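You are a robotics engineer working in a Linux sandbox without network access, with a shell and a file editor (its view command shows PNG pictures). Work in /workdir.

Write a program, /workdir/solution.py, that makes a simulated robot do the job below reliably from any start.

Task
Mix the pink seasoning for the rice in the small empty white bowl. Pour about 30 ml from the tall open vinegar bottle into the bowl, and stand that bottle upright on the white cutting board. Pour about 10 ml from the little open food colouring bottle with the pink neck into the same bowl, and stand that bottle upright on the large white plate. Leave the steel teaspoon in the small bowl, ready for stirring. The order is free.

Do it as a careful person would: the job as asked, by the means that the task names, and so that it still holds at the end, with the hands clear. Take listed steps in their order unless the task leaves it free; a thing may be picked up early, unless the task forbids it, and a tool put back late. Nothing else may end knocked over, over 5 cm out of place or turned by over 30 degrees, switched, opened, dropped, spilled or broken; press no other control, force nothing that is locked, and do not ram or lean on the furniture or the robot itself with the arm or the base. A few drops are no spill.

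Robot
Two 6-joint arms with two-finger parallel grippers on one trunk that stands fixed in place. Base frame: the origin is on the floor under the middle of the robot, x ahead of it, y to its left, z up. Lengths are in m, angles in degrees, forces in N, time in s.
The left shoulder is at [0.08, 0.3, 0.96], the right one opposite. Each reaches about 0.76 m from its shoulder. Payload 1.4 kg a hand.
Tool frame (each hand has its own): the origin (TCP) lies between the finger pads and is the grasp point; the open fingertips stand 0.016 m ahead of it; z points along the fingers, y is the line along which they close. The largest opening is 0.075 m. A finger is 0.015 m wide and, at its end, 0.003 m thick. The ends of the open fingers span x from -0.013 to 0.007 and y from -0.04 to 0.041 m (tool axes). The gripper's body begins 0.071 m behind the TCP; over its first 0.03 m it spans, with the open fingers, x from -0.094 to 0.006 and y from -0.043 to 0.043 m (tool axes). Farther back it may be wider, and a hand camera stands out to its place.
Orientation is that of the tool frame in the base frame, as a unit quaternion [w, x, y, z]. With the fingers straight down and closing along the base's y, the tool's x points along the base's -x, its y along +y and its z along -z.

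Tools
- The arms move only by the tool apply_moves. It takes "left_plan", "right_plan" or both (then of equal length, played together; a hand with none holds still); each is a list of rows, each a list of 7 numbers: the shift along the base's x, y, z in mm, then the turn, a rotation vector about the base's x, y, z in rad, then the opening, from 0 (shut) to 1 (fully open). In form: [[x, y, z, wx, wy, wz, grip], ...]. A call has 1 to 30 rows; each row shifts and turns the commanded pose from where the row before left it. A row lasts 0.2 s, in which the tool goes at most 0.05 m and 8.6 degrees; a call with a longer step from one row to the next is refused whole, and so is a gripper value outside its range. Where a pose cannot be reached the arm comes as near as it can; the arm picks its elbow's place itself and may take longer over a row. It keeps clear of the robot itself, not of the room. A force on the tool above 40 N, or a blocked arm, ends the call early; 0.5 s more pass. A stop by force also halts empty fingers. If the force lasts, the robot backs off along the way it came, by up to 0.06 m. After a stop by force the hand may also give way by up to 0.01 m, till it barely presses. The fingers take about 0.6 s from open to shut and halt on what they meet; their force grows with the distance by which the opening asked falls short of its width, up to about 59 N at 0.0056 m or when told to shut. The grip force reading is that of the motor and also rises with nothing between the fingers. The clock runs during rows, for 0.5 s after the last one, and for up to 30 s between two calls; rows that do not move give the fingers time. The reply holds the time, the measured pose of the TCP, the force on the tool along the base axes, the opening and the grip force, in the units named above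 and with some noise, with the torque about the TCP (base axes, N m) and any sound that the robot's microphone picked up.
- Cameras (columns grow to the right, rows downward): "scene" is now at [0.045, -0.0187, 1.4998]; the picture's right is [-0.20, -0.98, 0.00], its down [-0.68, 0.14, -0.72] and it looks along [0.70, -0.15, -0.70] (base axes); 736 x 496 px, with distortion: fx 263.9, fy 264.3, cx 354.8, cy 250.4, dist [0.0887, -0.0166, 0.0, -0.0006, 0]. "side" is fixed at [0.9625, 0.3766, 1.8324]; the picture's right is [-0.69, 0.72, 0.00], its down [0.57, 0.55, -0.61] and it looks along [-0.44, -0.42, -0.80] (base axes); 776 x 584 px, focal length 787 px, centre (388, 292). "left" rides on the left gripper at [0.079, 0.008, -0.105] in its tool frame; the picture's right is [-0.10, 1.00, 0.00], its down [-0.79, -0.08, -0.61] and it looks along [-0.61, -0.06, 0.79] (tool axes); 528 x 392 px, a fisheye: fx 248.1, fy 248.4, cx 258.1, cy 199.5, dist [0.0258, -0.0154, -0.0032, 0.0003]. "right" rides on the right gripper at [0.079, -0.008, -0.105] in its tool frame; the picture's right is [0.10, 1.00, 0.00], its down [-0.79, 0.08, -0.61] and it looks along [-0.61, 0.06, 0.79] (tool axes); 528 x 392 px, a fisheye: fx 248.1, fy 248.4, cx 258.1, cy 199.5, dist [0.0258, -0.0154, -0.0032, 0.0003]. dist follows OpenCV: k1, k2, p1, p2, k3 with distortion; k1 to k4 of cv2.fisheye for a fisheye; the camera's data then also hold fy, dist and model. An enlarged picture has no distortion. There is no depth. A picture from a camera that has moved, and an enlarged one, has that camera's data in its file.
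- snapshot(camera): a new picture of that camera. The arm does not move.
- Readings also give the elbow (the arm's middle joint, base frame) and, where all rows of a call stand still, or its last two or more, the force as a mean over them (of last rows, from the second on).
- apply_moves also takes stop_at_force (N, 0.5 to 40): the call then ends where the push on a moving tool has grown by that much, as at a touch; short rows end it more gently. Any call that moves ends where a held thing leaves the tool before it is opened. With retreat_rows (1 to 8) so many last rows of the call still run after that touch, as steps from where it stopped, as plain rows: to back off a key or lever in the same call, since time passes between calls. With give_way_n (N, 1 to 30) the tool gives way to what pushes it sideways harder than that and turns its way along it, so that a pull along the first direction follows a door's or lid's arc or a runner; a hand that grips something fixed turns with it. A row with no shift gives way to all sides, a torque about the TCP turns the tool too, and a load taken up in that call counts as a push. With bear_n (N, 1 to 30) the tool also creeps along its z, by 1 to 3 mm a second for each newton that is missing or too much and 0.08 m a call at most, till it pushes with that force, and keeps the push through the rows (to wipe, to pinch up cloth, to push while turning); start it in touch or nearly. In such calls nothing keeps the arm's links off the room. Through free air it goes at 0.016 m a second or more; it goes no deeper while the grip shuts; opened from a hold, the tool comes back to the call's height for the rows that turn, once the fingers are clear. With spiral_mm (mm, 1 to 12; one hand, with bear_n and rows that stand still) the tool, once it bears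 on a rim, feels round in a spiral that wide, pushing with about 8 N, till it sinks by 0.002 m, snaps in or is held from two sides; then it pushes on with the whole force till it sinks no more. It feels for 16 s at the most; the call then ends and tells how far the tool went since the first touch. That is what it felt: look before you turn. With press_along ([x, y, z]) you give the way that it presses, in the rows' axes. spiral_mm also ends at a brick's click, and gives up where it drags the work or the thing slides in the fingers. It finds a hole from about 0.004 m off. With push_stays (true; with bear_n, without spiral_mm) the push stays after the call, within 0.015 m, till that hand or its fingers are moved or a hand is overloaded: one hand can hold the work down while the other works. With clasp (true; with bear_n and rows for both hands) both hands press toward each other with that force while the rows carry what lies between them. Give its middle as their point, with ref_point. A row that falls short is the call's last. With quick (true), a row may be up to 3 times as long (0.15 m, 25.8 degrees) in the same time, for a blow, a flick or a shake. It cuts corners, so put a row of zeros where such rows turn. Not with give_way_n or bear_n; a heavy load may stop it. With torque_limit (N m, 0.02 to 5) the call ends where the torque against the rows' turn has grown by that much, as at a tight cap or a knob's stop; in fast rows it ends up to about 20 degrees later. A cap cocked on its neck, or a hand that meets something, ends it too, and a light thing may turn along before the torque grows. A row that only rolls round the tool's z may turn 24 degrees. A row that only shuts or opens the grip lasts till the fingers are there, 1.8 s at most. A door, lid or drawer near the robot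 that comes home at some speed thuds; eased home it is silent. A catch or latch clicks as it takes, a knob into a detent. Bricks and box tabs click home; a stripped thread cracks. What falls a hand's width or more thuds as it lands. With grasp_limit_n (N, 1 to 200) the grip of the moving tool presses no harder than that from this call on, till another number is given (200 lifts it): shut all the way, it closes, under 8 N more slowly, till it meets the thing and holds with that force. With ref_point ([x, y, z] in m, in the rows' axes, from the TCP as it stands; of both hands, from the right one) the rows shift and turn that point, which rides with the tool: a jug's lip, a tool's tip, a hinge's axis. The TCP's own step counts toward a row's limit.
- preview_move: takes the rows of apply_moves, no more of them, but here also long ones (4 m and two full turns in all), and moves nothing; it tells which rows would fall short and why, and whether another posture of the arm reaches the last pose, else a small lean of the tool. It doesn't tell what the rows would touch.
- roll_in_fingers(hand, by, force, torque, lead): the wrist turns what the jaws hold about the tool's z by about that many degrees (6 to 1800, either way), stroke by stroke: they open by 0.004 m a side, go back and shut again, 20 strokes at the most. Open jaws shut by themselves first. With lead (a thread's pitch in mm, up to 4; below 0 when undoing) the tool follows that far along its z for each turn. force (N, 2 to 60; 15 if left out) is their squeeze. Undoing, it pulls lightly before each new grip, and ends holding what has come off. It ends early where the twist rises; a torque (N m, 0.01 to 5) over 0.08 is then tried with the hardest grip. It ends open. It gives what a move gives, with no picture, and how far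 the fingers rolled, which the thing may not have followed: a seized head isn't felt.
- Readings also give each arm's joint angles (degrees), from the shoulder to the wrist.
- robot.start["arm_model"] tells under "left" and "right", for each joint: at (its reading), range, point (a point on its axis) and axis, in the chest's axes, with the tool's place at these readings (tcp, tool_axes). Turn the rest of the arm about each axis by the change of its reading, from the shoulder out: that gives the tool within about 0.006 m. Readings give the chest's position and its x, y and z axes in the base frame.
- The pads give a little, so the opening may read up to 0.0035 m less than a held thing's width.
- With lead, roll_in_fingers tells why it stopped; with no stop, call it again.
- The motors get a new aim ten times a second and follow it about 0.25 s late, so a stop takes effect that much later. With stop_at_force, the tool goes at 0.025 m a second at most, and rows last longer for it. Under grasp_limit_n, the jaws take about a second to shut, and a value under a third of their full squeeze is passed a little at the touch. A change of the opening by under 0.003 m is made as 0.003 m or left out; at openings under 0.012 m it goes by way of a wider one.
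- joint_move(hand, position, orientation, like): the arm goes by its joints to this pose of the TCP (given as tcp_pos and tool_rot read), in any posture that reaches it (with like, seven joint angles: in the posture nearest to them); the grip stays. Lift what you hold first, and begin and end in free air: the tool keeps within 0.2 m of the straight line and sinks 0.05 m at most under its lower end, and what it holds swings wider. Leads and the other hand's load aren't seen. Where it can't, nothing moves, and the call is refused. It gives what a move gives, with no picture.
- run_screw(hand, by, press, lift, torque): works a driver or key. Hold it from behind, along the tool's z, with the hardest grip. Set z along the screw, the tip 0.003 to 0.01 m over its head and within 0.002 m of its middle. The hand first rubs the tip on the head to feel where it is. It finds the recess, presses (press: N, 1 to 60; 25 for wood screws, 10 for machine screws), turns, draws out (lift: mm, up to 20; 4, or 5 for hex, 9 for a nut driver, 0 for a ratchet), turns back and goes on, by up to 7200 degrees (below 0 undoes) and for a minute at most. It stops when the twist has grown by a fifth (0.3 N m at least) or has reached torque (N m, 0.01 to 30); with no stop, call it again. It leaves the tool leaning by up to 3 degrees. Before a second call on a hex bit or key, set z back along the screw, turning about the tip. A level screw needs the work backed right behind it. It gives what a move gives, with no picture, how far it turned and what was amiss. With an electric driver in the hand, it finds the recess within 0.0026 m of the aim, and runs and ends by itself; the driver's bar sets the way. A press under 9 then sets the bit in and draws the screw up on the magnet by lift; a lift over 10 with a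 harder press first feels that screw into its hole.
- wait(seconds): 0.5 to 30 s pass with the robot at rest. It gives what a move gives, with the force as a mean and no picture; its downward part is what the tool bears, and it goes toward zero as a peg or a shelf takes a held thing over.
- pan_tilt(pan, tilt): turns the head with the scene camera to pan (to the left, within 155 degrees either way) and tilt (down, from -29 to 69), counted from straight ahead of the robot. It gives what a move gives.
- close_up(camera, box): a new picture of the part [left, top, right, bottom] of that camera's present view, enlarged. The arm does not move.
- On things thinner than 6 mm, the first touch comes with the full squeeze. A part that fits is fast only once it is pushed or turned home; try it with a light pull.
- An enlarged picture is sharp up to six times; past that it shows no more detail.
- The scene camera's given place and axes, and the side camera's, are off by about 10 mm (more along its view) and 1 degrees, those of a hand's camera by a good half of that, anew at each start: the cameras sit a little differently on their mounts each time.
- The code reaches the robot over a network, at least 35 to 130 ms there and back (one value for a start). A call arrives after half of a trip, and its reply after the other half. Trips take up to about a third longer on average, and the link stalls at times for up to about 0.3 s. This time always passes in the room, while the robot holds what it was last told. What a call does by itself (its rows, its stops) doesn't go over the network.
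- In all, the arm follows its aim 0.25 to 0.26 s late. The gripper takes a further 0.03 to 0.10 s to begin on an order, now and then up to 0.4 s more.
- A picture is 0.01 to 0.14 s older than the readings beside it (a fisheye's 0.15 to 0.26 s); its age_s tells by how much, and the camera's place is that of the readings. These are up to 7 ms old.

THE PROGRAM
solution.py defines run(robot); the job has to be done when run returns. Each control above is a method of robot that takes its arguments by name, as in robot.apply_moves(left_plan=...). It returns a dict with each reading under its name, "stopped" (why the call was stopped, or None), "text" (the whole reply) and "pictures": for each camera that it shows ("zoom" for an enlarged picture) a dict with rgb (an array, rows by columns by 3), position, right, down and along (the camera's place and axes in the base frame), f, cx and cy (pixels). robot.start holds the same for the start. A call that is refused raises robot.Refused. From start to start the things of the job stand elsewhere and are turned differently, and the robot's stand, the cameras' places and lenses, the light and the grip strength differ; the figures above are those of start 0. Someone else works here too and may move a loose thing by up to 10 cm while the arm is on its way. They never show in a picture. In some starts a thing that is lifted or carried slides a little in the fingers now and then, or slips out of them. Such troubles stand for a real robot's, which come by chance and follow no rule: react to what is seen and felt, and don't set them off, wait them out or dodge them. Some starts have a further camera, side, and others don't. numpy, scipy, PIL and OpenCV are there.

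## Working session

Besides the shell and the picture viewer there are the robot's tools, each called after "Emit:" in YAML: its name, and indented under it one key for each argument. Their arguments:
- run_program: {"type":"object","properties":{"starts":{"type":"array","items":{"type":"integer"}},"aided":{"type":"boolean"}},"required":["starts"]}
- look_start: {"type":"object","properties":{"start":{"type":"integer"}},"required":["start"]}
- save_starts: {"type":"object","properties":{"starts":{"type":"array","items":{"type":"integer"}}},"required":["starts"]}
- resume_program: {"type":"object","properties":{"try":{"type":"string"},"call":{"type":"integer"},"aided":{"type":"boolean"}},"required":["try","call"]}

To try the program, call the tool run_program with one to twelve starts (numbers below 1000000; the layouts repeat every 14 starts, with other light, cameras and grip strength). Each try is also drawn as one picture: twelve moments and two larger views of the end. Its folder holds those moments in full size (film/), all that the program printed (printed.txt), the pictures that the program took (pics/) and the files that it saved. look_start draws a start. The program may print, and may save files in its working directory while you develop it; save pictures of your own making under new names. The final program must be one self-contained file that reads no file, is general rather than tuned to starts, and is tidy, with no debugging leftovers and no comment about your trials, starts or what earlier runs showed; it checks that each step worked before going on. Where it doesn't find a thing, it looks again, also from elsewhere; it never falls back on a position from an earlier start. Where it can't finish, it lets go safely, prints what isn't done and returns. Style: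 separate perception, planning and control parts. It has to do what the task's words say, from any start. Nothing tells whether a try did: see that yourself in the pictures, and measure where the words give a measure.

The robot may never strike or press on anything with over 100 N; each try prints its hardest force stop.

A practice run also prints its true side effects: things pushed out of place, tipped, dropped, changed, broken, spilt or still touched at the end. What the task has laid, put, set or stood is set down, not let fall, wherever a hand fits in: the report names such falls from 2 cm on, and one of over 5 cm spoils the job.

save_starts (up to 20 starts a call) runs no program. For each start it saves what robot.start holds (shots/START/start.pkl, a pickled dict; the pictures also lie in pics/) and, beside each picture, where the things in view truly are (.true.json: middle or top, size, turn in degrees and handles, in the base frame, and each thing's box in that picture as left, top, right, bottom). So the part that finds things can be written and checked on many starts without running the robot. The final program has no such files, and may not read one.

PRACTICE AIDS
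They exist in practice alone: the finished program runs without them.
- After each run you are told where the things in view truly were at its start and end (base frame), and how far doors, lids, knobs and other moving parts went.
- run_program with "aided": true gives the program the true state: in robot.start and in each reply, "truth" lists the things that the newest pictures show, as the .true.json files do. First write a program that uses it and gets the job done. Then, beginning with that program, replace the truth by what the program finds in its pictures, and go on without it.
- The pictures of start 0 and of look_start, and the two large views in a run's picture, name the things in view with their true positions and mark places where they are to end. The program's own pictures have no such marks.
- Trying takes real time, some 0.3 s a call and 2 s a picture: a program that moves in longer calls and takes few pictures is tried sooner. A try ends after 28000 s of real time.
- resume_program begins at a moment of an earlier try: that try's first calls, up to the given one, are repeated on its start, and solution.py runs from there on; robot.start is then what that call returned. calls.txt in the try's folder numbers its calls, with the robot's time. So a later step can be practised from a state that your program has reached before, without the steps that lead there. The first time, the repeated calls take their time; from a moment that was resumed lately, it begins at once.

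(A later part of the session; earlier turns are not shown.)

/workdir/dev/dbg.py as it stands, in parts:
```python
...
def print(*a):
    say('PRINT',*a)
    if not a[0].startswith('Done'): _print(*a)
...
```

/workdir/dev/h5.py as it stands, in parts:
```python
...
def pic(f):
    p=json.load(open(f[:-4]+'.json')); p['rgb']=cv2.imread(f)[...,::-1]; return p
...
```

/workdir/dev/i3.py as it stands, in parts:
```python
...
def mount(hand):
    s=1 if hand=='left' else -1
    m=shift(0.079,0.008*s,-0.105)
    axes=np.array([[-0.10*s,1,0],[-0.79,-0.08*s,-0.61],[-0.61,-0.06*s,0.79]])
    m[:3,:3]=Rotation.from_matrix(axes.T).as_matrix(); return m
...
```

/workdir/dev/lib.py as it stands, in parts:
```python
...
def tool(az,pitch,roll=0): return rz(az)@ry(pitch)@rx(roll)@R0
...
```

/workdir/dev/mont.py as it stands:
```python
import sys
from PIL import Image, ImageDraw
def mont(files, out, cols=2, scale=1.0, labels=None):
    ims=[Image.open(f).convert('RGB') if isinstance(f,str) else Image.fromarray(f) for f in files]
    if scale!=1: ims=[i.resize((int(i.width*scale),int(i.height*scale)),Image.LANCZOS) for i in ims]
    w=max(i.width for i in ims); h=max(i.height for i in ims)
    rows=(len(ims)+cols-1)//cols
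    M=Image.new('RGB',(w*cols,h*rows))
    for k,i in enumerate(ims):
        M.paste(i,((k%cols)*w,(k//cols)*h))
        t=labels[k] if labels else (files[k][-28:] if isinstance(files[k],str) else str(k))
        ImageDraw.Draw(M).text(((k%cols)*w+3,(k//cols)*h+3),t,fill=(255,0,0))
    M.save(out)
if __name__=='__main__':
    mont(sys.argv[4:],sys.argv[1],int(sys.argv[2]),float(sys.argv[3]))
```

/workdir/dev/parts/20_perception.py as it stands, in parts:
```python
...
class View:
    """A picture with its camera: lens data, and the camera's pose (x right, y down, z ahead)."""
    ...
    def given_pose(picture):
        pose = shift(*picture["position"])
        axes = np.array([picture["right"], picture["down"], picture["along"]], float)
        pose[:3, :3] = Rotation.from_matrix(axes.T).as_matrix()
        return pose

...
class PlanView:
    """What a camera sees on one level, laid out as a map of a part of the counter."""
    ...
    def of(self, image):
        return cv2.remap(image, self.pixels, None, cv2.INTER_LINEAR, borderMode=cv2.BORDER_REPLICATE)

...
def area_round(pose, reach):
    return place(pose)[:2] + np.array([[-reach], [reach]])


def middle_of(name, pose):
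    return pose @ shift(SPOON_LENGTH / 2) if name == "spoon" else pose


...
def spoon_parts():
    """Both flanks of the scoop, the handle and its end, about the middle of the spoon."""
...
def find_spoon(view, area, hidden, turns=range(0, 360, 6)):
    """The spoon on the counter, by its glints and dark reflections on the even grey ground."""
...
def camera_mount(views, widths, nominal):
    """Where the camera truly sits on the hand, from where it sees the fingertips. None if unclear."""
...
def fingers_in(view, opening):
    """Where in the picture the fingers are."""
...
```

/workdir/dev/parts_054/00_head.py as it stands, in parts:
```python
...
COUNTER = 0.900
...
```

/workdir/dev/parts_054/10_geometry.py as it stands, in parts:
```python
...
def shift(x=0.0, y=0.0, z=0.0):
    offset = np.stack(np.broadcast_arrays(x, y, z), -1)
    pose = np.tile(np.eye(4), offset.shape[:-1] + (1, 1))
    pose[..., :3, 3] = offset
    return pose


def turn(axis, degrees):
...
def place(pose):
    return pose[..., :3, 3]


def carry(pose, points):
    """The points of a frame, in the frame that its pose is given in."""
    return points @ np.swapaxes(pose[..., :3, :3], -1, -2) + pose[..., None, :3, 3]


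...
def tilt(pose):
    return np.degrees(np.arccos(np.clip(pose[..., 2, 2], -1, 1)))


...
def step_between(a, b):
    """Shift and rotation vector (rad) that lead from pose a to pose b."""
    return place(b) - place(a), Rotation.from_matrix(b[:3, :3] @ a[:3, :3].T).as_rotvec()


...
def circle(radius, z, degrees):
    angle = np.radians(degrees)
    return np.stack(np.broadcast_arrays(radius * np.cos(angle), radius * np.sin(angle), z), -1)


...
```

```bash
cd /workdir/dev; sed -n 485,665p parts/20_perception.py; sed -n 1,150p parts/30_planning.py
```

```text
    return seen, pose @ shift(z=-bottle.stripes[1])


# ---- the cameras ----

CLEAR = {"board": 0.72, "plate": 0.7, "bowl": 0.6, "vinegar": 0.4, "colouring": 0.34,
         "pink cap": 0.36, "yellow cap": 0.36, "spoon": 0.45}  # scores from which a thing counts as seen
HEAD_POSES = ((0, 48), (16, 52), (-16, 52), (0, 42))


class Scene:
    """Where the things are, as the scene camera sees them."""

    def __init__(self, link):
        self.link = link
        self.things = {}
        self.offsets = {}    # from this camera's places to each hand's
        self.sightings = {}  # what a hand's camera has found and this one has yet to confirm
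        self.scoop = None    # where a hand's camera has seen the spoon's scoop, which this one may mistake
        self.wide = self.exact_bowl = None

    def turn_head(self, pan, down):
        self.link.call("pan_tilt", pan=pan, tilt=down)
        self.wide, self.exact_bowl = View(self.link.snapshot("scene")), None

    def offset(self, hand):
        """A hand that has not looked for itself yet goes by what the other has found."""
        return self.offsets.get(hand, next(iter(self.offsets.values()), np.eye(4)))

    def for_hand(self, hand):
        return {name: self.offset(hand) @ pose for name, pose in self.things.items()}

    def agree(self, hand, name, pose):
        """Takes in that a hand's camera finds the thing at this pose.

        Well off its expected place it may have been moved, so this camera has to see it as well.
        """
        self.sightings[name] = hand, pose
        known = middle_of(name, self.things[name])
        if apart(middle_of(name, pose), self.offset(hand) @ known) > 0.015:
            score, now = self.find(self.overview(), name, area_round(known, 0.04))
            if score < CLEAR[name] or apart(middle_of(name, now), known) > 0.008:
                raise Setback(f"the {name} is not quite where it was expected")
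        self.match_sighting(name)

    def match_sighting(self, name):
        if name in self.sightings:
            hand, pose = self.sightings.pop(name)
            self.offsets[hand] = shift(*place(middle_of(name, pose) - middle_of(name, self.things[name]))[:2])

    def support(self, pose):
        """What a bottle at this place stands on, and at which height."""
        if apart(pose, self.things["plate"]) < PLATE_FLAT:
            return "plate", COUNTER + PLATE_TOP
        if on_board(self.things["board"], place(pose)[None], 0.02)[0]:
            return "board", COUNTER + BOARD_TOP
        return "counter", COUNTER

    def on_goal(self, bottle):
        return self.support(self.things[bottle.name])[0] == bottle.goal

    def enlarge(self, points):
        return View(self.link.close_up("scene", self.wide.box_round(points)))

    def overview(self):
        halves = [[(0.31, a, COUNTER), (0.31, b, COUNTER), (0.96, a, COUNTER), (0.96, b, COUNTER),
                   (0.90, b, COUNTER + 0.21)] for a, b in ((0.52, -0.02), (0.02, -0.52))]
        return joined([self.enlarge(np.array(corners)) for corners in halves])

    def find(self, view, name, area):
        area = area + [(0, 0), (FARTHER.get(name, 0), 0)]
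        if name in OUTLINES:
            return find_outline(view, name, area)
        if name in BOTTLES:
            pose = find_ring(view, BOTTLES[name], area, COUNTER)[1]
            foot = self.support(pose)[1] if {"plate", "board"} <= self.things.keys() else COUNTER
            return find_ring(view, BOTTLES[name], area_round(pose, 0.02), foot)
        over = ("bowl", *BOTTLES) if name in CAPS else CLEAR.keys() - {"spoon"}
        hidden = covered(view, {other: self.things[other] for other in over if other in self.things})
        if name in CAPS:
            return find_cap(view, CAPS[name], area, hidden)
        score, pose = find_spoon(view, area, hidden)
        mistaken = self.scoop is not None and apart(end_for_end(pose), self.scoop) < 0.05
        return score, end_for_end(pose) if mistaken else pose

    def update(self, view, names, area=WORK_AREA):
        """Finds the named things anew. Gives those that are not seen."""
        unseen = []
        for name in names:
            score, pose = self.find(view, name, area)
            if score > CLEAR[name]:
                self.things[name] = pose
                self.match_sighting(name)
            else:
                unseen.append(name)
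        return unseen

    def view_of(self, name):
        size = norm(OUTLINES[name].points[:, :2], axis=1).max() + 0.025
        return self.enlarge(carry(self.things[name], circle(size, np.array([[0], [0.06]]), ROUND)))

    def check_unmoved(self, name):
        """Makes sure that the board, plate or bowl is still in its place; a part of it may be hidden."""
        view = self.view_of(name)
        seen, pose = refit_outline(view, name, self.things[name], free=True)
        if seen < 0.35 or apart(on_counter(view, name, pose), self.things[name]) > 0.012:
            raise Setback(f"the {name} is not seen where it was")

    def bowl_in_full_view(self):
        view = self.view_of("bowl")
        seen, self.exact_bowl = refit_outline(view, "bowl", self.things["bowl"], free=True)
        if seen < CLEAR["bowl"]:
            raise Setback("the bowl is not in clear view")
        return view

    def pool(self):
        """How much liquid is in the bowl, which has been seen in full view and must not have moved."""
        view = self.view_of("bowl")
        seen, bowl = refit_outline(view, "bowl", self.exact_bowl)
        if seen < 0.3 or apart(bowl, self.exact_bowl) > 0.005:
            raise Setback("the bowl is not seen where it was")
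        return pool_volume(view, bowl)

    def spoon_in_bowl(self, volume):
        view = self.bowl_in_full_view()
        return pool_covered(view, self.exact_bowl, volume) > 0.04


class HandCamera:
    """The camera on an arm's hand."""

    def __init__(self, link, arm):
        self.link, self.arm = link, arm
        picture = link.snapshot(arm.hand)
        self.wide = View(picture, inv(arm.reading()) @ View.given_pose(picture))

    def look(self, points=None):
        """A view in the tool frame: enlarged round the points, if they fill only a part of it."""
        box = None if points is None else self.wide.box_round(points)
        if box is None or box[3] - box[1] > 290:
            return View(self.link.snapshot(self.arm.hand), self.wide.pose)
        return View(self.link.close_up(self.arm.hand, box), self.wide.pose)

    def look_at_fingertips(self):
        return self.look(place(shift(*grid((-0.03, 0.03), (-0.065, 0.065), (-0.01, 0.03)))))

    def calibrate(self, views, widths):
        mount = camera_mount(views, widths, self.wide.pose)
        self.wide.pose = self.wide.pose if mount is None else mount
        return mount is not None

    def room_view(self, points=None):
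        """A view in the base frame, and where the fingers are in it."""
        view = self.look(None if points is None else carry(inv(self.arm.pose()), points))
        return View(view.picture, self.arm.pose() @ view.pose), fingers_in(view, self.arm.width())

    def bottle(self, bottle, expected, held, margin=0.02):
        """The bottle's pose in the tool frame."""
        for extra in (margin, margin + 0.018):
            side = bottle.radius + extra
            frame = place(shift(0, *grid((-side, side), (bottle.stripes[0] - extra, bottle.ring[1] + extra))))
            seen, pose = find_bottle(self.look(carry(expected, frame)), bottle, expected, held)
            if seen > 0.55:
                return pose
        raise Setback(f"the {self.arm.hand} hand's camera does not find the {bottle.name} bottle")

    def spoon(self, expected):
        """The pose of the spoon on the counter, in the base frame. None if it is not clearly seen."""
        around = place(shift(*grid((-0.04, SPOON_LENGTH + 0.05), (-0.06, 0.06))))
        view, hidden = self.room_view(carry(expected, around))
        area, turns = area_round(middle_of("spoon", expected), 0.045), heading(expected[:3, 0]) + np.arange(-18, 19, 2)
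        other_score, other_way = find_spoon(view, area, hidden, turns + 180)
        score, pose = best_of([find_spoon(view, area, hidden, turns), (other_score - 0.1, other_way)])
        return pose if score > 0.38 else None


# ======================================================================================
# Planning
# ======================================================================================

HEADINGS = np.arange(-180, 180, 7.5)
APPROACH_SLOPE = 32          # the hand comes down on a bottle this steeply
STATIONS = (0.13, 0.11, 0.06, 0.0)  # where it stops and looks on the way in
HOVER = 0.03                 # a held bottle starts and ends its travel this high
POUR_REST, POUR_READY = 60, 70  # tilts of a bottle: drawn back, and with the lip in its place
POUR_FIRST, POUR_END = 82, 95   # tilts between which a part-filled bottle begins to run
POUR_HEIGHTS = np.array([0.03, 0.038, 0.046, 0.056])  # of the lip over the rim
POUR_CREEP = 0.3             # least rise of the tilt after a pour that has given nothing
EXTRA_CARRY = 2.0            # cost of standing a bottle down and taking it up once more
SPOON_HOVER = 0.06


@dataclass
class Load:
    """A thing in the hand, with its pose in the tool frame."""
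    name: str
    hold: np.ndarray
    width: float
    opening: float  # how far the fingers open to take or leave it
    cost: float = 0.0
    secure: bool = True

    def tool_for(self, pose):
        return pose @ inv(self.hold)

    def has_slid_to_neck(self, width):
        """Fingers that close well below a bottle's width have slid up to its shoulder or neck."""
        return self.name in BOTTLES and width < 0.8 * self.width

    def take_by_neck(self, width):
        """Moves the hold up to where the bottle is about this wide."""
        bottle = BOTTLES[self.name]
        height = bottle.height * np.interp(width / bottle.radius, (0.8, 1.6), (0.85, 0.7))
        self.hold = self.hold @ shift(z=place(inv(self.hold))[2] - height)
        self.width, self.secure = width, False


@dataclass
class Pour:
    """A way to tip a bottle about its lip. Its fields may be arrays of candidates."""
    bottle: Bottle
    bowl: np.ndarray
    toward: float   # heading of the mouth
    twist: float    # 0 with the hand on top of the bottle
    above: float    # height of the lip over the rim
    dx: float       # the lip's offset from the middle of the bowl
    dy: float
    aside: tuple = (0, 0, 0)  # how far it draws back between pours

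    def lip(self):
        return (shift(*place(self.bowl)) @ shift(self.dx, self.dy) @ turn(Z, self.toward)
                @ shift(-0.004, 0, BOWL_RIM + self.above))

    def pose(self, angle):
        lift = self.bottle.height * np.maximum(np.cos(np.radians(angle)) - 0.17, 0)
        back = np.clip((POUR_READY - angle) / (POUR_READY - POUR_REST), 0, 1)
        return (shift(*(back * part for part in self.aside)) @ self.lip() @ shift(z=lift) @ turn(Y, angle)
                @ shift(-self.bottle.mouth, 0, -self.bottle.height) @ turn(Z, self.twist))


def bottle_loads(bottle):
    return [Load(bottle.name, inv(shift(beyond, 0, height) @ turn(Y, pitch) @ LEVEL_TOOL),
                 2 * bottle.radius, min(2 * bottle.radius + 0.028, OPENING), cost)
            for beyond, height, pitch, cost in bottle.grips]


def centred(hold, bottle):
    """The nearest pose that a bottle can have between shut fingers."""
    middle = hold @ shift(z=bottle.stripes[1])
    axis = middle[:3, 2]
    return stepped(middle, [0, -middle[1, 3], 0], np.cross(axis, axis * [1, 0, 1])) @ shift(z=-bottle.stripes[1])


def slip_between(a, b):
    """How far a thing has slid (m) and turned (degrees) in the fingers from one hold to another."""
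    return norm(place(inv(a)) - place(inv(b))), tilt(inv(a) @ b)


def is_secure(hold, bottle):
    """Tells whether the fingers are well round the bottle, neither at its edge nor too deep."""
    beyond, _, height = place(inv(hold))
    pitch = tilt(hold) - 90
    return (-0.014 < beyond < 0.017 and abs(height - bottle.grips[0][1]) < 0.016 + 0.05 * bottle.height
            and abs(pitch - bottle.grips[0][2]) < 20)


def stand_off(stand, distance):
    """The frame of a standing bottle, drawn back along the way that the hand comes in."""
    slope = np.radians(APPROACH_SLOPE)
    return stand @ shift(-np.cos(slope) * distance, 0, np.sin(slope) * distance)


def park_pose(hand):
    outward = turn(Z, 60 if hand == "left" else -60)
    return shift(*SHOULDER[hand]) @ outward @ shift(0.38, 0, 0.22) @ turn(Y, 12) @ LEVEL_TOOL


def cheapest(cost):
    index = np.unravel_index(np.argmin(cost), cost.shape)
    return cost[index], index


@dataclass
class Planner:
    """Chooses poses and routes for one hand among the things."""
    hand: str
    as_read: Callable  # from the hand's true poses to those that its joints have to take
    things: dict
    eye: np.ndarray    # where the scene camera is

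    def without(self, *names):
        return replace(self, things={name: pose for name, pose in self.things.items() if name not in names})

    # ---- costs ----

    def arm_balls(self, joints, opening):
        parts = (FOREARM_BALLS, WRIST_BALLS, hand_balls(opening))
        centres = [carry(pose, balls[:, :3]) for pose, balls in zip(links(self.hand, joints), parts)]
        return np.concatenate(centres, -2), np.concatenate(parts)[:, 3]

    def gap_to_things(self, centres, radii):
        x, y, z = np.moveaxis(centres.astype(np.float32), -1, 0)
        gap = np.full(x.shape, np.inf, np.float32)
        for name in self.things.keys() & BULK.keys():
            for along, height, ring, thickness in BULK[name]:
                cx, cy, cz = place(self.things[name] @ shift(along, 0, height)).tolist()
                out = np.sqrt((x - cx) ** 2 + (y - cy) ** 2) - ring
                np.minimum(gap, np.sqrt(out ** 2 + (z - cz) ** 2) - thickness, out=gap)
        return (gap - radii).min(-1)

    def gap_to_counter(self, centres, radii):
        ground = COUNTER + BOARD_TOP * on_board(self.things["board"], centres, -0.01)
        return (centres[..., 2] - ground - radii).min(-1)

    @staticmethod
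    def load_balls(load, tools):
        balls = np.array([(x, 0, z, thickness) for x, z, _, thickness in BULK[load.name]])
        return carry(tools @ load.hold, balls[:, :3]), balls[:, 3]

    @staticmethod
    def tightness(gap, scale, least=0.0):
        return np.where(gap > least, 3 * np.exp(-np.maximum(gap, 0) / scale), np.inf)

    def cost(self, tools, opening, load=None, low_tips=False):
        """Cost of ways (..., step, 4, 4): it grows near obstacles and joint limits."""
        joints, room = joints_for(self.hand, tools)
```

```bash
cd /workdir/dev; cat parts/40_control.py; cat parts/10_geometry.py; cat one_spoon.py only_spoon.py
```

```text
# ======================================================================================
# Control
# ======================================================================================

ROW_TIME, ROW_SHIFT, ROW_TURN, MOST_ROWS = 0.2, 0.047, np.radians(8.0), 30
JOINT_STIFFNESS = np.array([80, 80, 80, 12, 12, 12])  # N m / rad
LIFT_LOST = 0.0035  # how much of a lift friction takes, for each N of the load
BRISK, STEADY, GENTLE = (0.20, 36), (0.13, 24), (0.05, 10)  # m/s and degrees/s


class Link:
    """The robot's controls, and its latest readings."""

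    def __init__(self, robot):
        self.robot, self.readings = robot, dict(robot.start)

    def call(self, name, **arguments):
        try:
            reply = getattr(self.robot, name)(**arguments)
        except self.robot.Refused as refusal:
            raise Setback(f"{name} was refused: {refusal}") from refusal
        self.readings.update(reply)
        return reply

    def wait(self, seconds):
        self.call("wait", seconds=seconds)

    def snapshot(self, camera):
        return self.call("snapshot", camera=camera)["pictures"][camera]

    def close_up(self, camera, box):
        return self.call("close_up", camera=camera, box=box)["pictures"]["zoom"]


def paced(way, pace):
    """One pose for each row along way(t), t from 0 to 1, starting and ending softly."""
    t = np.linspace(0, 1, 61)
    poses = way(t)
    steps = [step_between(a, b) for a, b in zip(poses, poses[1:])]
    seconds = np.cumsum([0] + [max(norm(move) / pace[0], np.degrees(norm(spin)) / pace[1], 1e-6)
                               for move, spin in steps])
    ramp = min(0.6, seconds[-1])
    rows = int(np.ceil((seconds[-1] + ramp) / ROW_TIME))
    middle = (np.arange(rows) + 0.5) / rows * (seconds[-1] + ramp)
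    done = np.cumsum(np.minimum(np.minimum(middle, middle[::-1]) / ramp, 1))
    return way(np.interp(done / done[-1] * seconds[-1], seconds, t))


def straight(start, goal):
    move, spin = step_between(start, goal)
    return lambda t: np.array([stepped(start, move * part, spin * part) for part in t])


class Arm:
    """Moves one hand. It makes up for the sag of the soft joints and for a skewed wrist reading."""

    def __init__(self, link, hand):
        self.link, self.hand = link, hand
        self.skew, self.rise = np.eye(4), 0.0  # how the hand is truly turned and raised from its reading
        self.bias = np.zeros((2, 3))           # shift and turn that make up for friction
        self.aim = self.command = self.reading()
        self.grip = min(self.width() / OPENING, 1.0)
        self.load, self.weight = None, 0.0

    def reading(self):
        w, x, y, z = self.link.readings[f"{self.hand}_tool_rot"]
        pose = shift(*self.link.readings[f"{self.hand}_tcp_pos"])
        pose[:3, :3] = Rotation.from_quat([x, y, z, w]).as_matrix()
        return pose

    def pose(self):
        return shift(z=self.rise) @ self.reading() @ self.skew

    def width(self):
        return self.link.readings[f"{self.hand}_width"]

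    def holds(self):
        """Tells whether the load is still between the fingers, and forgets it if not."""
        if self.load and self.width() < (0.008 if self.load.name in BOTTLES else 0.0008):
            self.load, self.weight = None, 0.0
        return self.load is not None

    def learn(self, point, height, up=None):
        """Takes in the true height of a point, and which way is truly up; both in the tool frame."""
        before = self.pose()
        if up is not None:
            self.skew = self.skew @ stepped(np.eye(4), np.zeros(3), np.cross(up, before[2, :3]))
        self.rise += height - place(self.pose() @ shift(*point))[2]
        self.aim = self.aim @ inv(before) @ self.pose()

    def as_read(self, poses):
        """What the readings tell when the hand is truly at these poses."""
        return shift(z=-self.rise) @ poses @ inv(self.skew)

    def commands(self, poses, weights):
        """What to ask of the arm so that it comes to these poses under the load's weight."""
        poses = np.array([stepped(pose, *self.bias) for pose in self.as_read(poses)])
        joints = joints_for(self.hand, poses)[0]
        moved = links(self.hand, joints[:, None] + 0.01 * np.eye(7, 6))[2]
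        levers = (moved[:, :6, 2, 3] - moved[:, 6:, 2, 3]) / np.radians(0.01)
        sag = np.degrees(levers * weights[:, None] / JOINT_STIFFNESS)
        return within_reach(self.hand, links(self.hand, joints + sag)[2])

    def send(self, poses, weight, **options):
        """Plays the poses, one a row, while the weight borne changes to the one given. Tells what stopped it."""
        rows = []
        for command in self.commands(poses, np.linspace(self.weight, weight, len(poses) + 1)[1:]):
            move, spin = step_between(self.command, command)
            parts = int(max(norm(move) / ROW_SHIFT, norm(spin) / ROW_TURN)) + 1
            rows += [[*(move * 1000 / parts).tolist(), *(spin / parts).tolist(), self.grip]] * parts
            self.command = command
        self.aim, self.weight = poses[-1], weight
        for first in range(0, len(rows), MOST_ROWS):
            plan = {f"{self.hand}_plan": rows[first:first + MOST_ROWS]}
            stopped = self.link.call("apply_moves", **plan, **options)["stopped"]
            if stopped:
                self.command = self.reading()
                return stopped
        return None

    def follow(self, poses, weight=None, **options):
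        """Goes through the poses, and breaks off the step if the hand does not arrive with its load."""
        stopped = self.send(poses, self.weight if weight is None else weight, **options)
        if stopped or self.load and self.load.has_slid_to_neck(self.width()):
            self.recover()
            raise Setback(f"the {self.hand} arm has {stopped or 'lost its hold'}")
        move, spin = step_between(self.aim, self.pose())
        if norm(move) > 0.04 or norm(spin) > np.radians(12):
            self.go_on_from_here()
            raise Setback(f"the {self.hand} arm did not reach its aim")

    def recover(self):
        """After a stop it is unknown how much of a load the arm bears, until it has lifted it clear.

        A bottle that is held by its neck only is not lifted: most likely it has stayed on the ground.
        """
        self.bias = np.zeros((2, 3))
        self.link.wait(0.5)
        if self.holds() and self.load.has_slid_to_neck(self.width()):
            self.load.take_by_neck(self.width())
            self.weight = 0.0
        elif self.load and self.weight:
            self.send(paced(straight(self.pose(), shift(z=0.015) @ self.pose()), GENTLE), self.weight)
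        self.go_on_from_here()

    def go_on_from_here(self):
        self.aim, self.bias = self.pose(), np.zeros((2, 3))
        self.command = self.commands(self.aim[None], np.array([self.weight]))[0]

    def move(self, goal, pace=STEADY, **options):
        self.follow(paced(straight(self.aim, goal), pace), **options)

    def travel(self, corners, pace):
        def way(t):
            joints = [np.interp(t, np.linspace(0, 1, len(corners)), column) for column in corners.T]
            return links(self.hand, np.stack(joints, -1))[2]
        self.follow(paced(way, pace))

    def settle(self):
        """Takes out what friction leaves between the hand and its aim. For free air only."""
        for _ in range(2):
            move, spin = step_between(self.aim, self.pose())
            if norm(move) < 0.003 and norm(spin) < np.radians(1):
                return
            self.bias -= 0.85 * np.array([move, spin])
            self.follow(np.array([self.aim] * 2))

    def trim(self):
        """Makes up in the moves to come for how far friction has left the hand beside its aim."""
        move = place(self.pose()) - place(self.aim)
        if norm(move) > 0.003:
            self.bias[0] -= 0.85 * move

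    def set_fingers(self, width, **options):
        self.grip = float(np.clip(width / OPENING, 0, 1))
        self.follow(np.array([self.aim] * 2), **options)

    def lift(self, weight, height):
        """Takes over a load's weight and raises it, making up for what friction takes of the way."""
        goal = self.pose()[2, 3] + height
        self.follow(np.array([self.aim] * 7), weight=weight)
        self.move(shift(z=height + LIFT_LOST * weight) @ self.aim, GENTLE)
        missing = goal - self.pose()[2, 3]
        if missing > 0.003:
            self.move(shift(z=missing) @ self.aim, GENTLE)

    def unload(self):
        """After a touch: stops pressing, and lets the ground bear what is held."""
        pressed = self.pose()[2, 3] - self.aim[2, 3]
        self.move(shift(z=pressed - 0.004) @ self.aim, (0.015, 10), weight=0.0)

    def lower_to_touch(self, goal):
        """Sinks to the goal and on, until something holds the hand up. Tells whether it did."""
        self.move(shift(z=-0.004) @ goal, GENTLE)
        for _ in range(8):
            if self.pose()[2, 3] - self.aim[2, 3] > 0.011:
                return True
            self.follow(np.array([shift(z=-0.002) @ self.aim, shift(z=-0.004) @ self.aim]))
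        return False


# ======================================================================================
# Geometry
# ======================================================================================

X, Y, Z = range(3)
HANDS = ("left", "right")
SHOULDER = {"left": np.array([0.06, 0.3, 0.96]), "right": np.array([0.06, -0.3, 0.96])}
UPPER_ARM, FOREARM, WRIST, FLANGE = 0.264, (0.245, 0.060), 0.074, (0.044, 0.0, 0.1663)
JOINT_MIN = np.array([-140, -88, 2, -88, -88, -118])
JOINT_MAX = np.array([140, 118, 175, 88, 88, 118])
OPENING = 0.075


def shift(x=0.0, y=0.0, z=0.0):
    offset = np.stack(np.broadcast_arrays(x, y, z), -1)
    pose = np.tile(np.eye(4), offset.shape[:-1] + (1, 1))
    pose[..., :3, 3] = offset
    return pose


def turn(axis, degrees):
    angle = np.radians(degrees)
    i, j = (axis + 1) % 3, (axis + 2) % 3
    pose = np.tile(np.eye(4), np.shape(angle) + (1, 1))
    pose[..., i, i] = pose[..., j, j] = np.cos(angle)
    pose[..., j, i], pose[..., i, j] = np.sin(angle), -np.sin(angle)
    return pose


LEVEL_TOOL = turn(Y, 90)  # fingers along +x, camera below


def place(pose):
    return pose[..., :3, 3]


def carry(pose, points):
    """The points of a frame, in the frame that its pose is given in."""
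    return points @ np.swapaxes(pose[..., :3, :3], -1, -2) + pose[..., None, :3, 3]


def heading(vector):
    return np.degrees(np.arctan2(vector[..., 1], vector[..., 0]))


def tilt(pose):
    return np.degrees(np.arccos(np.clip(pose[..., 2, 2], -1, 1)))


def apart(a, b):
    """Distance of two poses over the counter."""
    return norm(place(a)[..., :2] - place(b)[..., :2], axis=-1)


def step_between(a, b):
    """Shift and rotation vector (rad) that lead from pose a to pose b."""
    return place(b) - place(a), Rotation.from_matrix(b[:3, :3] @ a[:3, :3].T).as_rotvec()


def stepped(pose, move, spin):
    result = shift(*move) @ pose
    result[:3, :3] = Rotation.from_rotvec(spin).as_matrix() @ pose[:3, :3]
    return result


def circle(radius, z, degrees):
    angle = np.radians(degrees)
    return np.stack(np.broadcast_arrays(radius * np.cos(angle), radius * np.sin(angle), z), -1)


def grid(*axes):
    """All combinations of the given values, one flat array for each axis."""
    return [values.ravel() for values in np.meshgrid(*axes, indexing="ij")]


def on_board(board, points, margin):
    local = carry(inv(board), points)
    return (np.abs(local[..., :2]) < BOARD_SIZE / 2 - margin).all(-1)


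def links(hand, joints):
    """Poses of the forearm, the wrist and the tool."""
    q = np.moveaxis(joints, -1, 0)
    forearm = (shift(*SHOULDER[hand]) @ turn(Z, q[0]) @ shift(0.02) @ turn(Y, q[1])
               @ shift(z=UPPER_ARM) @ turn(Y, q[2] - 90))
    wrist = forearm @ shift(FOREARM[0], 0, FOREARM[1]) @ turn(Y, q[3]) @ shift(WRIST)
    return forearm, wrist, wrist @ turn(Z, q[4]) @ turn(X, q[5]) @ LEVEL_TOOL @ shift(*FLANGE)


def joints_for(hand, tool):
    """Joint angles for a tool pose, or for the nearest within reach, and the room left (degrees, or 2 mm)."""
    wrist = place(tool @ inv(shift(*FLANGE))) - SHOULDER[hand]
    yaw = heading(wrist)
    local = turn(Z, -yaw) @ tool @ LEVEL_TOOL.T
    pitch = np.arctan2(-local[..., 2, 0], local[..., 0, 0])
    swing = np.arcsin(np.clip(local[..., 1, 0], -1, 1))
    roll = np.arctan2(-local[..., 1, 2], local[..., 1, 1])
    out = norm(wrist[..., :2], axis=-1) - 0.02 - WRIST * np.cos(pitch)
    up = wrist[..., 2] + WRIST * np.sin(pitch)
    forearm = np.hypot(*FOREARM)
    spare = UPPER_ARM + forearm - np.hypot(out, up)
    out, up = np.array([out, up]) * (1 + np.minimum(spare - 0.002, 0) / np.hypot(out, up))
    span = np.hypot(out, up)
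    cosine = (span ** 2 + UPPER_ARM ** 2 - forearm ** 2) / (2 * span * UPPER_ARM)
    rise = np.arctan2(up, out) + np.arccos(np.clip(cosine, -1, 1))
    dip = (np.arctan2(FOREARM[1], FOREARM[0])
           - np.arctan2(up - UPPER_ARM * np.sin(rise), out - UPPER_ARM * np.cos(rise)))
    joints = np.stack([yaw, *np.degrees([np.pi / 2 - rise, dip + rise, pitch - dip, swing, roll])], -1)
    room = np.minimum(joints - JOINT_MIN, JOINT_MAX - joints).min(-1)
    return joints, np.minimum(room, spare * 500)


def within_reach(hand, tools):
    """The nearest poses that the arm can take; they give up a little of their turn to keep their place."""
    for part in (0.25,) * 15 + (1,):
        joints = joints_for(hand, tools)[0]
        reached = links(hand, joints + part * (np.clip(joints, JOINT_MIN + 1, JOINT_MAX - 1) - joints))[2]
        tools = shift(*(place(tools) - place(reached)).T) @ reached
    return reached


def hand_balls(opening):
    """Balls (x, y, z, radius) in the tool frame that cover the gripper and its camera."""
    finger = ((0, 0.011, 0.005), (-0.003, 0, 0.007), (-0.002, -0.015, 0.008), (-0.018, -0.015, 0.008),
              (-0.004, -0.032, 0.011), (-0.033, -0.03, 0.008), (-0.006, -0.052, 0.015),
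              (-0.03, -0.052, 0.013), (-0.055, -0.05, 0.011), (-0.082, -0.055, 0.009))
    return np.array([(x, side * (opening / 2 + 0.8 * r), z, r) for side in (1, -1) for x, z, r in finger]
                    + [(x, y, -0.076, 0.015) for x in (-0.083, -0.057, -0.031, -0.005)
                       for y in (-0.032, 0, 0.032)]
                    + [(-0.044, 0, z, 0.034) for z in (-0.105, -0.14, -0.175)]
                    + [(x, 0, -0.12, 0.011) for x in (0, 0.02, 0.04, 0.06)]
                    + [(0.087, 0, -0.116, 0.021)])


FINGER_EDGE = np.array([(-0.005, 0, 0.016), (-0.049, 0, -0.031), (-0.093, 0, -0.051)])
WRIST_BALLS = np.array([(0, 0, 0.055, 0.042), (-0.04, 0, 0.01, 0.04), (-WRIST, 0, 0, 0.045)])
FOREARM_BALLS = np.array([(FOREARM[0] * t, 0, FOREARM[1] * t, 0.045) for t in (0, 0.2, 0.4, 0.6, 0.8)])


def run(robot):
    np.set_printoptions(precision=4,suppress=True)
    j=Job(robot); j.get_ready()
    j.dosings['colouring'].poured=9.5; j.dosings['vinegar'].poured=30.1
    j.scene.scoop=shift(0.62,-0.12,0.9)
    _s=Arm.set_fingers
    def shot(a):
        j.cameras[a.hand].look(place(shift(*grid((-0.04, 0.03), (-0.035, 0.035), (-0.01, 0.03)))))
        print('tips',place(a.pose()@shift(0,0,.016)),'aim',place(a.aim@shift(0,0,.016)),'y',a.pose()[:3,1],'w',a.width(),'rise',round(a.rise,4))
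    def sf(a,w,**k):
        if w==0: shot(a)
        _s(a,w,**k)
        if w==0: a.link.wait(0.5); shot(a)
    Arm.set_fingers=sf
    _h=HandCamera.spoon
    def hs(c,e):
        r=_h(c,e); print('hand spoon',r is not None and (place(r),round(heading(r[:3,0]))),'expected',place(e)); return r
    HandCamera.spoon=hs
    _t=Planner.take_spoon
    def ts(p):
        r=_t(p); print(p.hand,r[0],r[1] and (place(inv(r[1].hold)),r[1].opening)); return r
    Planner.take_spoon=ts
    for _ in range(3):
        try: j.survey('spoon'); break
        except Setback as e: print(e)
    try: j.take_spoon(); print('held',j.arms['right'].width())
    except Setback as e: print(e)
def run(robot):
    j=Job(robot); j.get_ready()
    j.dosings['colouring'].poured=9.5; j.dosings['vinegar'].poured=30.1
    _f=Scene.find
    def find(s,v,n,a):
        r=_f(s,v,n,a)
        if n=='spoon': print('scene spoon',round(r[0],2),place(middle_of(n,r[1])).round(3),round(heading(r[1][:3,0])))
        return r
    Scene.find=find
    j.persist(j.add_spoon); j.report()
```

```bash
cd /workdir; ls; ls -d */0{55,56,57,58}* 2>/dev/null | head -30; cat dev/h5.py | head -60; cat dev/k2.py; cat dev/j7.py
```

```text
dev
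pics
runs
shots
solution.py
start0
view
runs/055_start297
runs/055_start298
runs/055_start299
runs/055_start300
runs/055_start301
runs/055_start302
runs/055_start303
runs/055_start304
runs/055_start305
runs/055_start306
runs/055_start307
runs/055_start308
runs/056_start298
runs/056_start303
runs/057_start298
runs/058_start298
import sys,json,glob,cv2,numpy as np
sys.path.insert(0,'/workdir'); from solution import *
def pic(f):
    p=json.load(open(f[:-4]+'.json')); p['rgb']=cv2.imread(f)[...,::-1]; return p
if __name__=='__main__':
  d='../runs/042_start252/pics/'; ims=[]
  for a in (231,236,240,244,248):
    v=joined([View(pic(d+f'{k}_zoom.png')) for k in (a,a+1)])
    s,p=find_ring(v,VINEGAR,WORK_AREA,COUNTER); s2,p2=find_ring(v,VINEGAR,area_round(shift(.762,-.089),.04),COUNTER+.011)
    print(a,round(s,2),place(p).round(3),round(s2,2),place(p2).round(3))
    c=v.pixels(np.array([.762,-.089,1.03])).astype(int)
    ims.append(cv2.resize(v.rgb[max(c[1]-90,0):c[1]+110,c[0]-50:c[0]+50][...,::-1].astype(np.uint8),(300,600),interpolation=cv2.INTER_CUBIC))
  r=cv2.imread(d+'251_right.png'); cv2.imwrite('../view/a.png',np.hstack(ims+[cv2.resize(r,(808,600))]))
import sys,glob
from h5 import *
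from mont import mont
d='../runs/057_start298/pics/'
ims=[];lab=[]
for k in (322,331,389,397,500,508,528,536):
    p=pic(d+f'{k}_zoom.png'); ims.append(cv2.resize(np.ascontiguousarray(p['rgb']),(330,330))); lab.append(str(k))
    print(k,p['position'],p['along'])
mont(ims,'../view/a.png',4,1.0,lab)
for a in (305,381,518):
    ov=joined([View(pic(d+f'{k}_zoom.png')) for k in (a,a+1)]) if a!=305 else joined([View(pic(d+f'{k}_zoom.png')) for k in (310,311)])
    sc=Scene(None); sc.update(ov,list(CLEAR))
    print({n:place(p).round(3)[:2] for n,p in sc.things.items()})
    for hand in HANDS:
        P=Planner(hand,lambda x:x,sc.things,place(ov.pose))
        c,L=P.take_spoon()
        if L is None: print(hand,c); continue
        t=L.tool_for(sc.things['spoon']); 
        gap=P.without('spoon').gap_to_things(*P.arm_balls(joints_for(hand,t)[0],L.opening))
        print(hand,round(c,2),L.opening,'tcp in spoon',place(inv(L.hold)).round(3),'z',t[:3,2].round(2),'x',t[:3,0].round(2),'y',t[:3,1].round(2),'gap',round(float(gap),4),joints_for(hand,t)[0].round(0))
import sys,glob,pickle,cv2,numpy as np
from h5 import *
out=[]
for f in sorted(glob.glob('../runs/0[234]*/log.pkl')):
    if f[8:11] not in('027','028','030','037','038','039','040'): continue
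    for e in pickle.load(open(f,'rb')):
        if 'pose' not in e or e['args'].get('camera')=='scene' or 'sight_spoon' not in e['stack']: continue
        p=dict(e['pic']); p['rgb']=cv2.imdecode(p['rgb'],1); v=View(p,e['pose'])
        hid=fingers_in(View(p,inv(np.eye(4))@MOUNT) if False else v,0) if False else None
        hand=e['args']['camera']
        from i3 import mount
        hid=fingers_in(View(p,mount(hand)),e['state'][hand+'_width'])
        s,pose=e['res']; area=area_round(middle_of('spoon',pose),0.045); h=heading(pose[:3,0])
        a=find_spoon(v,area,hid,h+np.arange(-18,19,2))[0]; b=find_spoon(v,area,hid,h+180+np.arange(-18,19,2))[0]
        out.append((a,b))
        if b>a-0.08: print(f[8:11],f[-11:-8],e['n'],f'{s:.2f} {a:.2f} rev {b:.2f}',flush=True)
o=np.array(out); print(len(o),np.percentile(o[:,0]-o[:,1],[0,2,10,50]).round(2),np.percentile(o[:,1],[50,90,100]).round(2))
```

```bash
cd /workdir; cat runs/058_start298/printed.txt; ls runs/058_start298/pics | tail -40; cat dev/mont.py; cat dev/i3.py; sed -n 350,420p dev/parts/20_perception.py
```

```text
left 7.66716885531716 (array([ 0.1231, -0.0024,  0.0113]), 0.036)
right 4.48532704079466 (array([0.1214, 0.0014, 0.0129]), 0.036)
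hand spoon (array([ 0.6085, -0.1141,  0.9   ]), -178) expected [ 0.622 -0.118  0.9  ]
hand spoon (array([ 0.6085, -0.1141,  0.9   ]), -178) expected [ 0.6085 -0.1141  0.9   ]
tips [ 0.4972 -0.1183  0.9001] aim [ 0.4965 -0.118   0.8881] y [-0.038   0.9939  0.1031] w 0.0361 rise 0.0036
tips [ 0.4999 -0.122   0.8992] aim [ 0.4965 -0.118   0.8881] y [-0.0321  0.9948  0.0966] w 0.0 rise 0.0036
the fingers have missed the spoon
285_left.json
285_left.png
289_zoom.json
289_zoom.png
292_zoom.json
292_zoom.png
293_right.json
293_right.png
297_zoom.json
297_zoom.png
301_zoom.json
301_zoom.png
303_scene.json
303_scene.png
304_zoom.json
304_zoom.png
305_zoom.json
305_zoom.png
311_zoom.json
311_zoom.png
321_zoom.json
321_zoom.png
327_zoom.json
327_zoom.png
330_zoom.json
330_zoom.png
import sys
from PIL import Image, ImageDraw
def mont(files, out, cols=2, scale=1.0, labels=None):
    ims=[Image.open(f).convert('RGB') if isinstance(f,str) else Image.fromarray(f) for f in files]
    if scale!=1: ims=[i.resize((int(i.width*scale),int(i.height*scale)),Image.LANCZOS) for i in ims]
    w=max(i.width for i in ims); h=max(i.height for i in ims)
    rows=(len(ims)+cols-1)//cols
    M=Image.new('RGB',(w*cols,h*rows))
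    for k,i in enumerate(ims):
        M.paste(i,((k%cols)*w,(k//cols)*h))
        t=labels[k] if labels else (files[k][-28:] if isinstance(files[k],str) else str(k))
        ImageDraw.Draw(M).text(((k%cols)*w+3,(k//cols)*h+3),t,fill=(255,0,0))
    M.save(out)
if __name__=='__main__':
    mont(sys.argv[4:],sys.argv[1],int(sys.argv[2]),float(sys.argv[3]))
import sys,json,glob,cv2,numpy as np
from h5 import *
from mont import mont
def mount(hand):
    s=1 if hand=='left' else -1
    m=shift(0.079,0.008*s,-0.105)
    axes=np.array([[-0.10*s,1,0],[-0.79,-0.08*s,-0.61],[-0.61,-0.06*s,0.79]])
    m[:3,:3]=Rotation.from_matrix(axes.T).as_matrix(); return m
def draw(v,bottle,h,S=1.5):
    im=np.ascontiguousarray(cv2.resize(v.rgb.astype(np.uint8),None,fx=S,fy=S,interpolation=cv2.INTER_CUBIC))
    mid=h@shift(z=bottle.stripes[1])
    for L in bottle_lines(bottle,place(v.pose),mid)[:5]:
        for p in v.pixels(carry(mid,L.points)): cv2.circle(im,tuple(((p+.5)*S-.5).round().astype(int).tolist()),2,(0,255,0),-1)
    for r,z in (bottle.ring,(bottle.radius,0.002),(bottle.mouth,bottle.height)):
        for p in v.pixels(carry(h,circle(r,z,np.arange(0,360,8.)))): cv2.circle(im,tuple(((p+.5)*S-.5).round().astype(int).tolist()),1,(0,120,255),-1)
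    return im
if __name__=='__main__':
    d='../runs/052_start287/pics/'
    m=mount('right')
    m=camera_mount([View(pic(d+f'{k:03d}_zoom.png'),m) for k in (20,24)],[0.075,0.03],m)
    hold=bottle_loads(COLOURING)[0].hold
    ims=[];lab=[]
    for k in (49,56,65,70,75,80,85,90,97,104,109,114,119,124,129,133,140):
        v=View(pic(d+f'{k:03d}_zoom.png'),m)
        seen,h=find_bottle(v,COLOURING,hold,True); h=centred(h,COLOURING); sl=slip_between(hold,h)
        if sl[0]>0.003 or sl[1]>1.2: hold=h
        if k in (56,65,97,129,133,140):
            im=draw(v,COLOURING,h,1.6); ims.append(im[:,150:750]); lab.append(f'{k} {tilt(h)-90:.1f}')
    mont(ims,'../view/a.png',3,1.0,lab)


def pool_covered(view, bowl, volume):
    """The part of the dark pool's middle in which something bright is seen."""
    shore = np.interp(volume, *BOWL_SCALE.T[::-1])
    level, green = np.interp(shore, *BOWL_INSIDE.T) + 0.003, view.rgb[..., 1]
    x, y = grid(*[np.arange(-shore, shore, 0.001)] * 2)
    points = place(shift(x, y, level))[np.hypot(x, y) < shore - 0.0055]
    eye = carry(inv(bowl), place(view.pose)[None])[0]
    at_rim = points + (eye - points) * (BOWL_RIM - level) / (eye[2] - level)
    in_sight = points[norm(at_rim[:, :2], axis=-1) < BOWL_RADIUS - 0.008]
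    wall = np.median(view.sample(green, carry(bowl, circle(*BOWL_INSIDE[-1], ROUND))))
    return (view.sample(green, carry(bowl, in_sight)) > 0.45 * wall).mean()


def pool_volume(view, bowl):
    """The coloured liquid in the bowl, from how far it reaches up the far and side walls. None if unclear."""
    angles = heading(place(bowl) - place(view.pose)) + np.arange(-110, 111, 4)
    radii = np.arange(0.008, BOWL_INSIDE[-1, 0], 0.0001)
    walls = circle(radii, np.interp(radii, *BOWL_INSIDE.T), angles[:, None])
    green = gaussian_filter1d(view.sample(view.rgb[..., 1], carry(bowl, walls)), 2, axis=1)
    profile = np.median(green, 0) / np.percentile(green, 85)
    if profile[:40].mean() > 0.5:
        return 0.0
    near = np.abs(radii - radii[np.argmax(profile > 0.5)]) < 0.004
    shores = []
    for line in green[:, near]:
        steepest = (line[10:] - line[:-10]).argmax() + 5
        darkest = line[:steepest].argmin()
        dry = line[steepest:steepest + 30].max()
        shores.append(radii[near][darkest + np.argmax(line[darkest:] > 0.9 * line[darkest] + 0.1 * dry)])
    across = circle(1, 0, angles)[:, :2]

    def misses(values):
        return np.median(shores) + 0.01 * values[0] + 0.0005 * across @ values[1:] - shores

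    values = robust_fit(misses, np.zeros(3), 0.001, 0.0015)
    if profile.max() < 0.5 or (np.abs(misses(values)) < 0.001).mean() < 0.4:
        return None
    return np.interp(np.median(shores) + 0.01 * values[0], *BOWL_SCALE.T)


# ---- the things, as a hand camera sees them; poses are in the tool frame ----

PALM_EDGE = -0.057  # the palm cuts off the view where it crosses the tool's z axis behind this


def fingertips(views):
    """Pixels of both fingertips in each of two pictures that differ only in the opening."""
    first, second = (blurred(brightness(view), 1) for view in views)
    change = first - second - np.median(first - second)
    tips = []
    for darker in (-change, change):
        mask = (darker > 0.3 * np.percentile(darker, 98)).astype(np.uint8)
        mask = cv2.morphologyEx(mask, cv2.MORPH_OPEN, np.ones((3, 3), np.uint8))
        _, labels, stats, _ = cv2.connectedComponentsWithStats(mask)
        parts = sorted((top, k) for k, (_, top, _, _, size) in enumerate(stats) if k and size > mask.size / 300)
        tips += sorted((np.nonzero(labels[top:top + 5] == k)[1].mean(), top) for top, k in parts[:2])
    return np.array(tips, float)


def camera_mount(views, widths, nominal):
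    """Where the camera truly sits on the hand, from where it sees the fingertips. None if unclear."""
    seen = fingertips(views)
    tips = np.array([(0.006, side * (width / 2 + 0.0017), 0.0155) for width in widths for side in (-1, 1)])
    spread = np.array([0.007, 0.007, 0.007, 0.7, 0.7, 0.7])
    if seen.shape != (4, 2):
        return None

    def misses(values):
        return (View(views[0].picture, nudged(nominal, values * spread)).pixels(tips) - seen).ravel()
```

```bash
cd /workdir/dev; python3 mont.py ../view/a.png 2 1.0 ../runs/058_start298/pics/311_zoom.png ../runs/058_start298/pics/321_zoom.png ../runs/058_start298/pics/327_zoom.png ../runs/058_start298/pics/330_zoom.png; cat ../runs/058_start298/pics/311_zoom.json; python3 -c "
from PIL import Image; print(Image.open('../view/a.png').size)"
```

```text
{"position": [0.3639, -0.1303, 1.0348], "right": [-0.079, 0.9958, 0.0455], "down": [0.276, -0.0219, 0.9609], "along": [0.958, 0.0885, -0.273], "f": 430.0, "cx": 275.8, "cy": 538.6, "age_s": 0.181}(1056, 1056)
```

View /workdir/view/a.png

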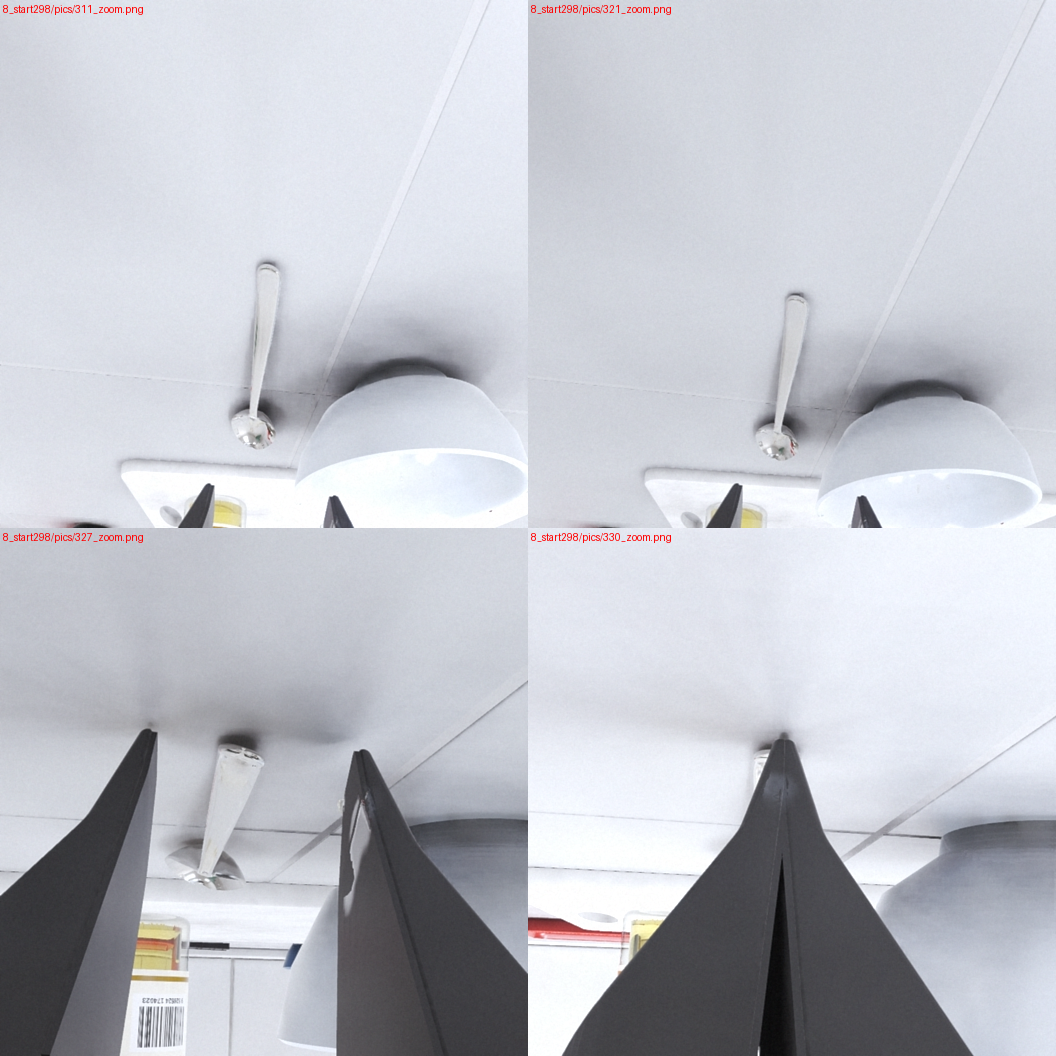

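```bash
cd /workdir/dev; cat > l1.py <<'E'
from h5 import *
from i3 import mount
from mont import mont
d='../runs/058_start298/pics/'
m0=mount('right')
m=camera_mount([View(pic(d+f'{k:03d}_zoom.png'),m0) for k in (297,301)],[0.075,0.03],m0)
print(place(m),np.degrees(step_between(m0,m)[1]))
ims=[]
for k in (311,321):
    p=pic(d+f'{k}_zoom.png'); given=View.given_pose(p); tool=given@inv(m0)
    print(k,place(tool),tilt(tool))
    for dp in (0,-2,-4,2,4):
        t=shift(z=0.0036)@tool@turn(Y,dp)
        v=View(p,t@m); hid=fingers_in(View(p,m),0.036)
        s,pose=find_spoon(v,area_round(shift(0.55,-0.117),0.045),hid,180+np.arange(-18,19,2))
        print(dp,round(s,2),place(pose).round(3))
        if dp in(0,-4,4):
            pv=PlanView(v,COUNTER+0.006,area_round(shift(0.56,-0.117),0.04),0.09,0.0007)
            im=np.ascontiguousarray(pv.of(v.rgb).astype(np.uint8))
            for on,off in spoon_parts():
                for q in carry(middle_of('spoon',pose),on)[::7]:
                    c=((q[:2]-pv.points[0,0,:2])/0.0007).astype(int); cv2.circle(im,(int(c[1]),int(c[0])),1,(255,0,0),-1)
            ims.append(im)
mont(ims,'../view/a.png',3,1.0,['0','-4','4']*2)
E
python3 l1.py
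```

```text
[ 0.07589615 -0.00564108 -0.10035087] [ 0.2417795  -0.00604347 -0.34541993]
311 [ 0.48962196 -0.11845855  0.99760096] 143.44931371900407
0 0.48 [ 0.612 -0.113  0.9  ]
-2 0.46 [ 0.614 -0.117  0.9  ]
-4 0.44 [ 0.615 -0.119  0.9  ]
2 0.46 [ 0.606 -0.114  0.9  ]
4 0.41 [ 0.599 -0.115  0.9  ]
321 [ 0.47756169 -0.11889199  0.99480213] 143.53199905115795
0 0.5 [ 0.611 -0.113  0.9  ]
-2 0.49 [ 0.612 -0.117  0.9  ]
-4 0.46 [ 0.65  -0.112  0.9  ]
2 0.45 [ 0.605 -0.113  0.9  ]
4 0.38 [ 0.594 -0.115  0.9  ]
```

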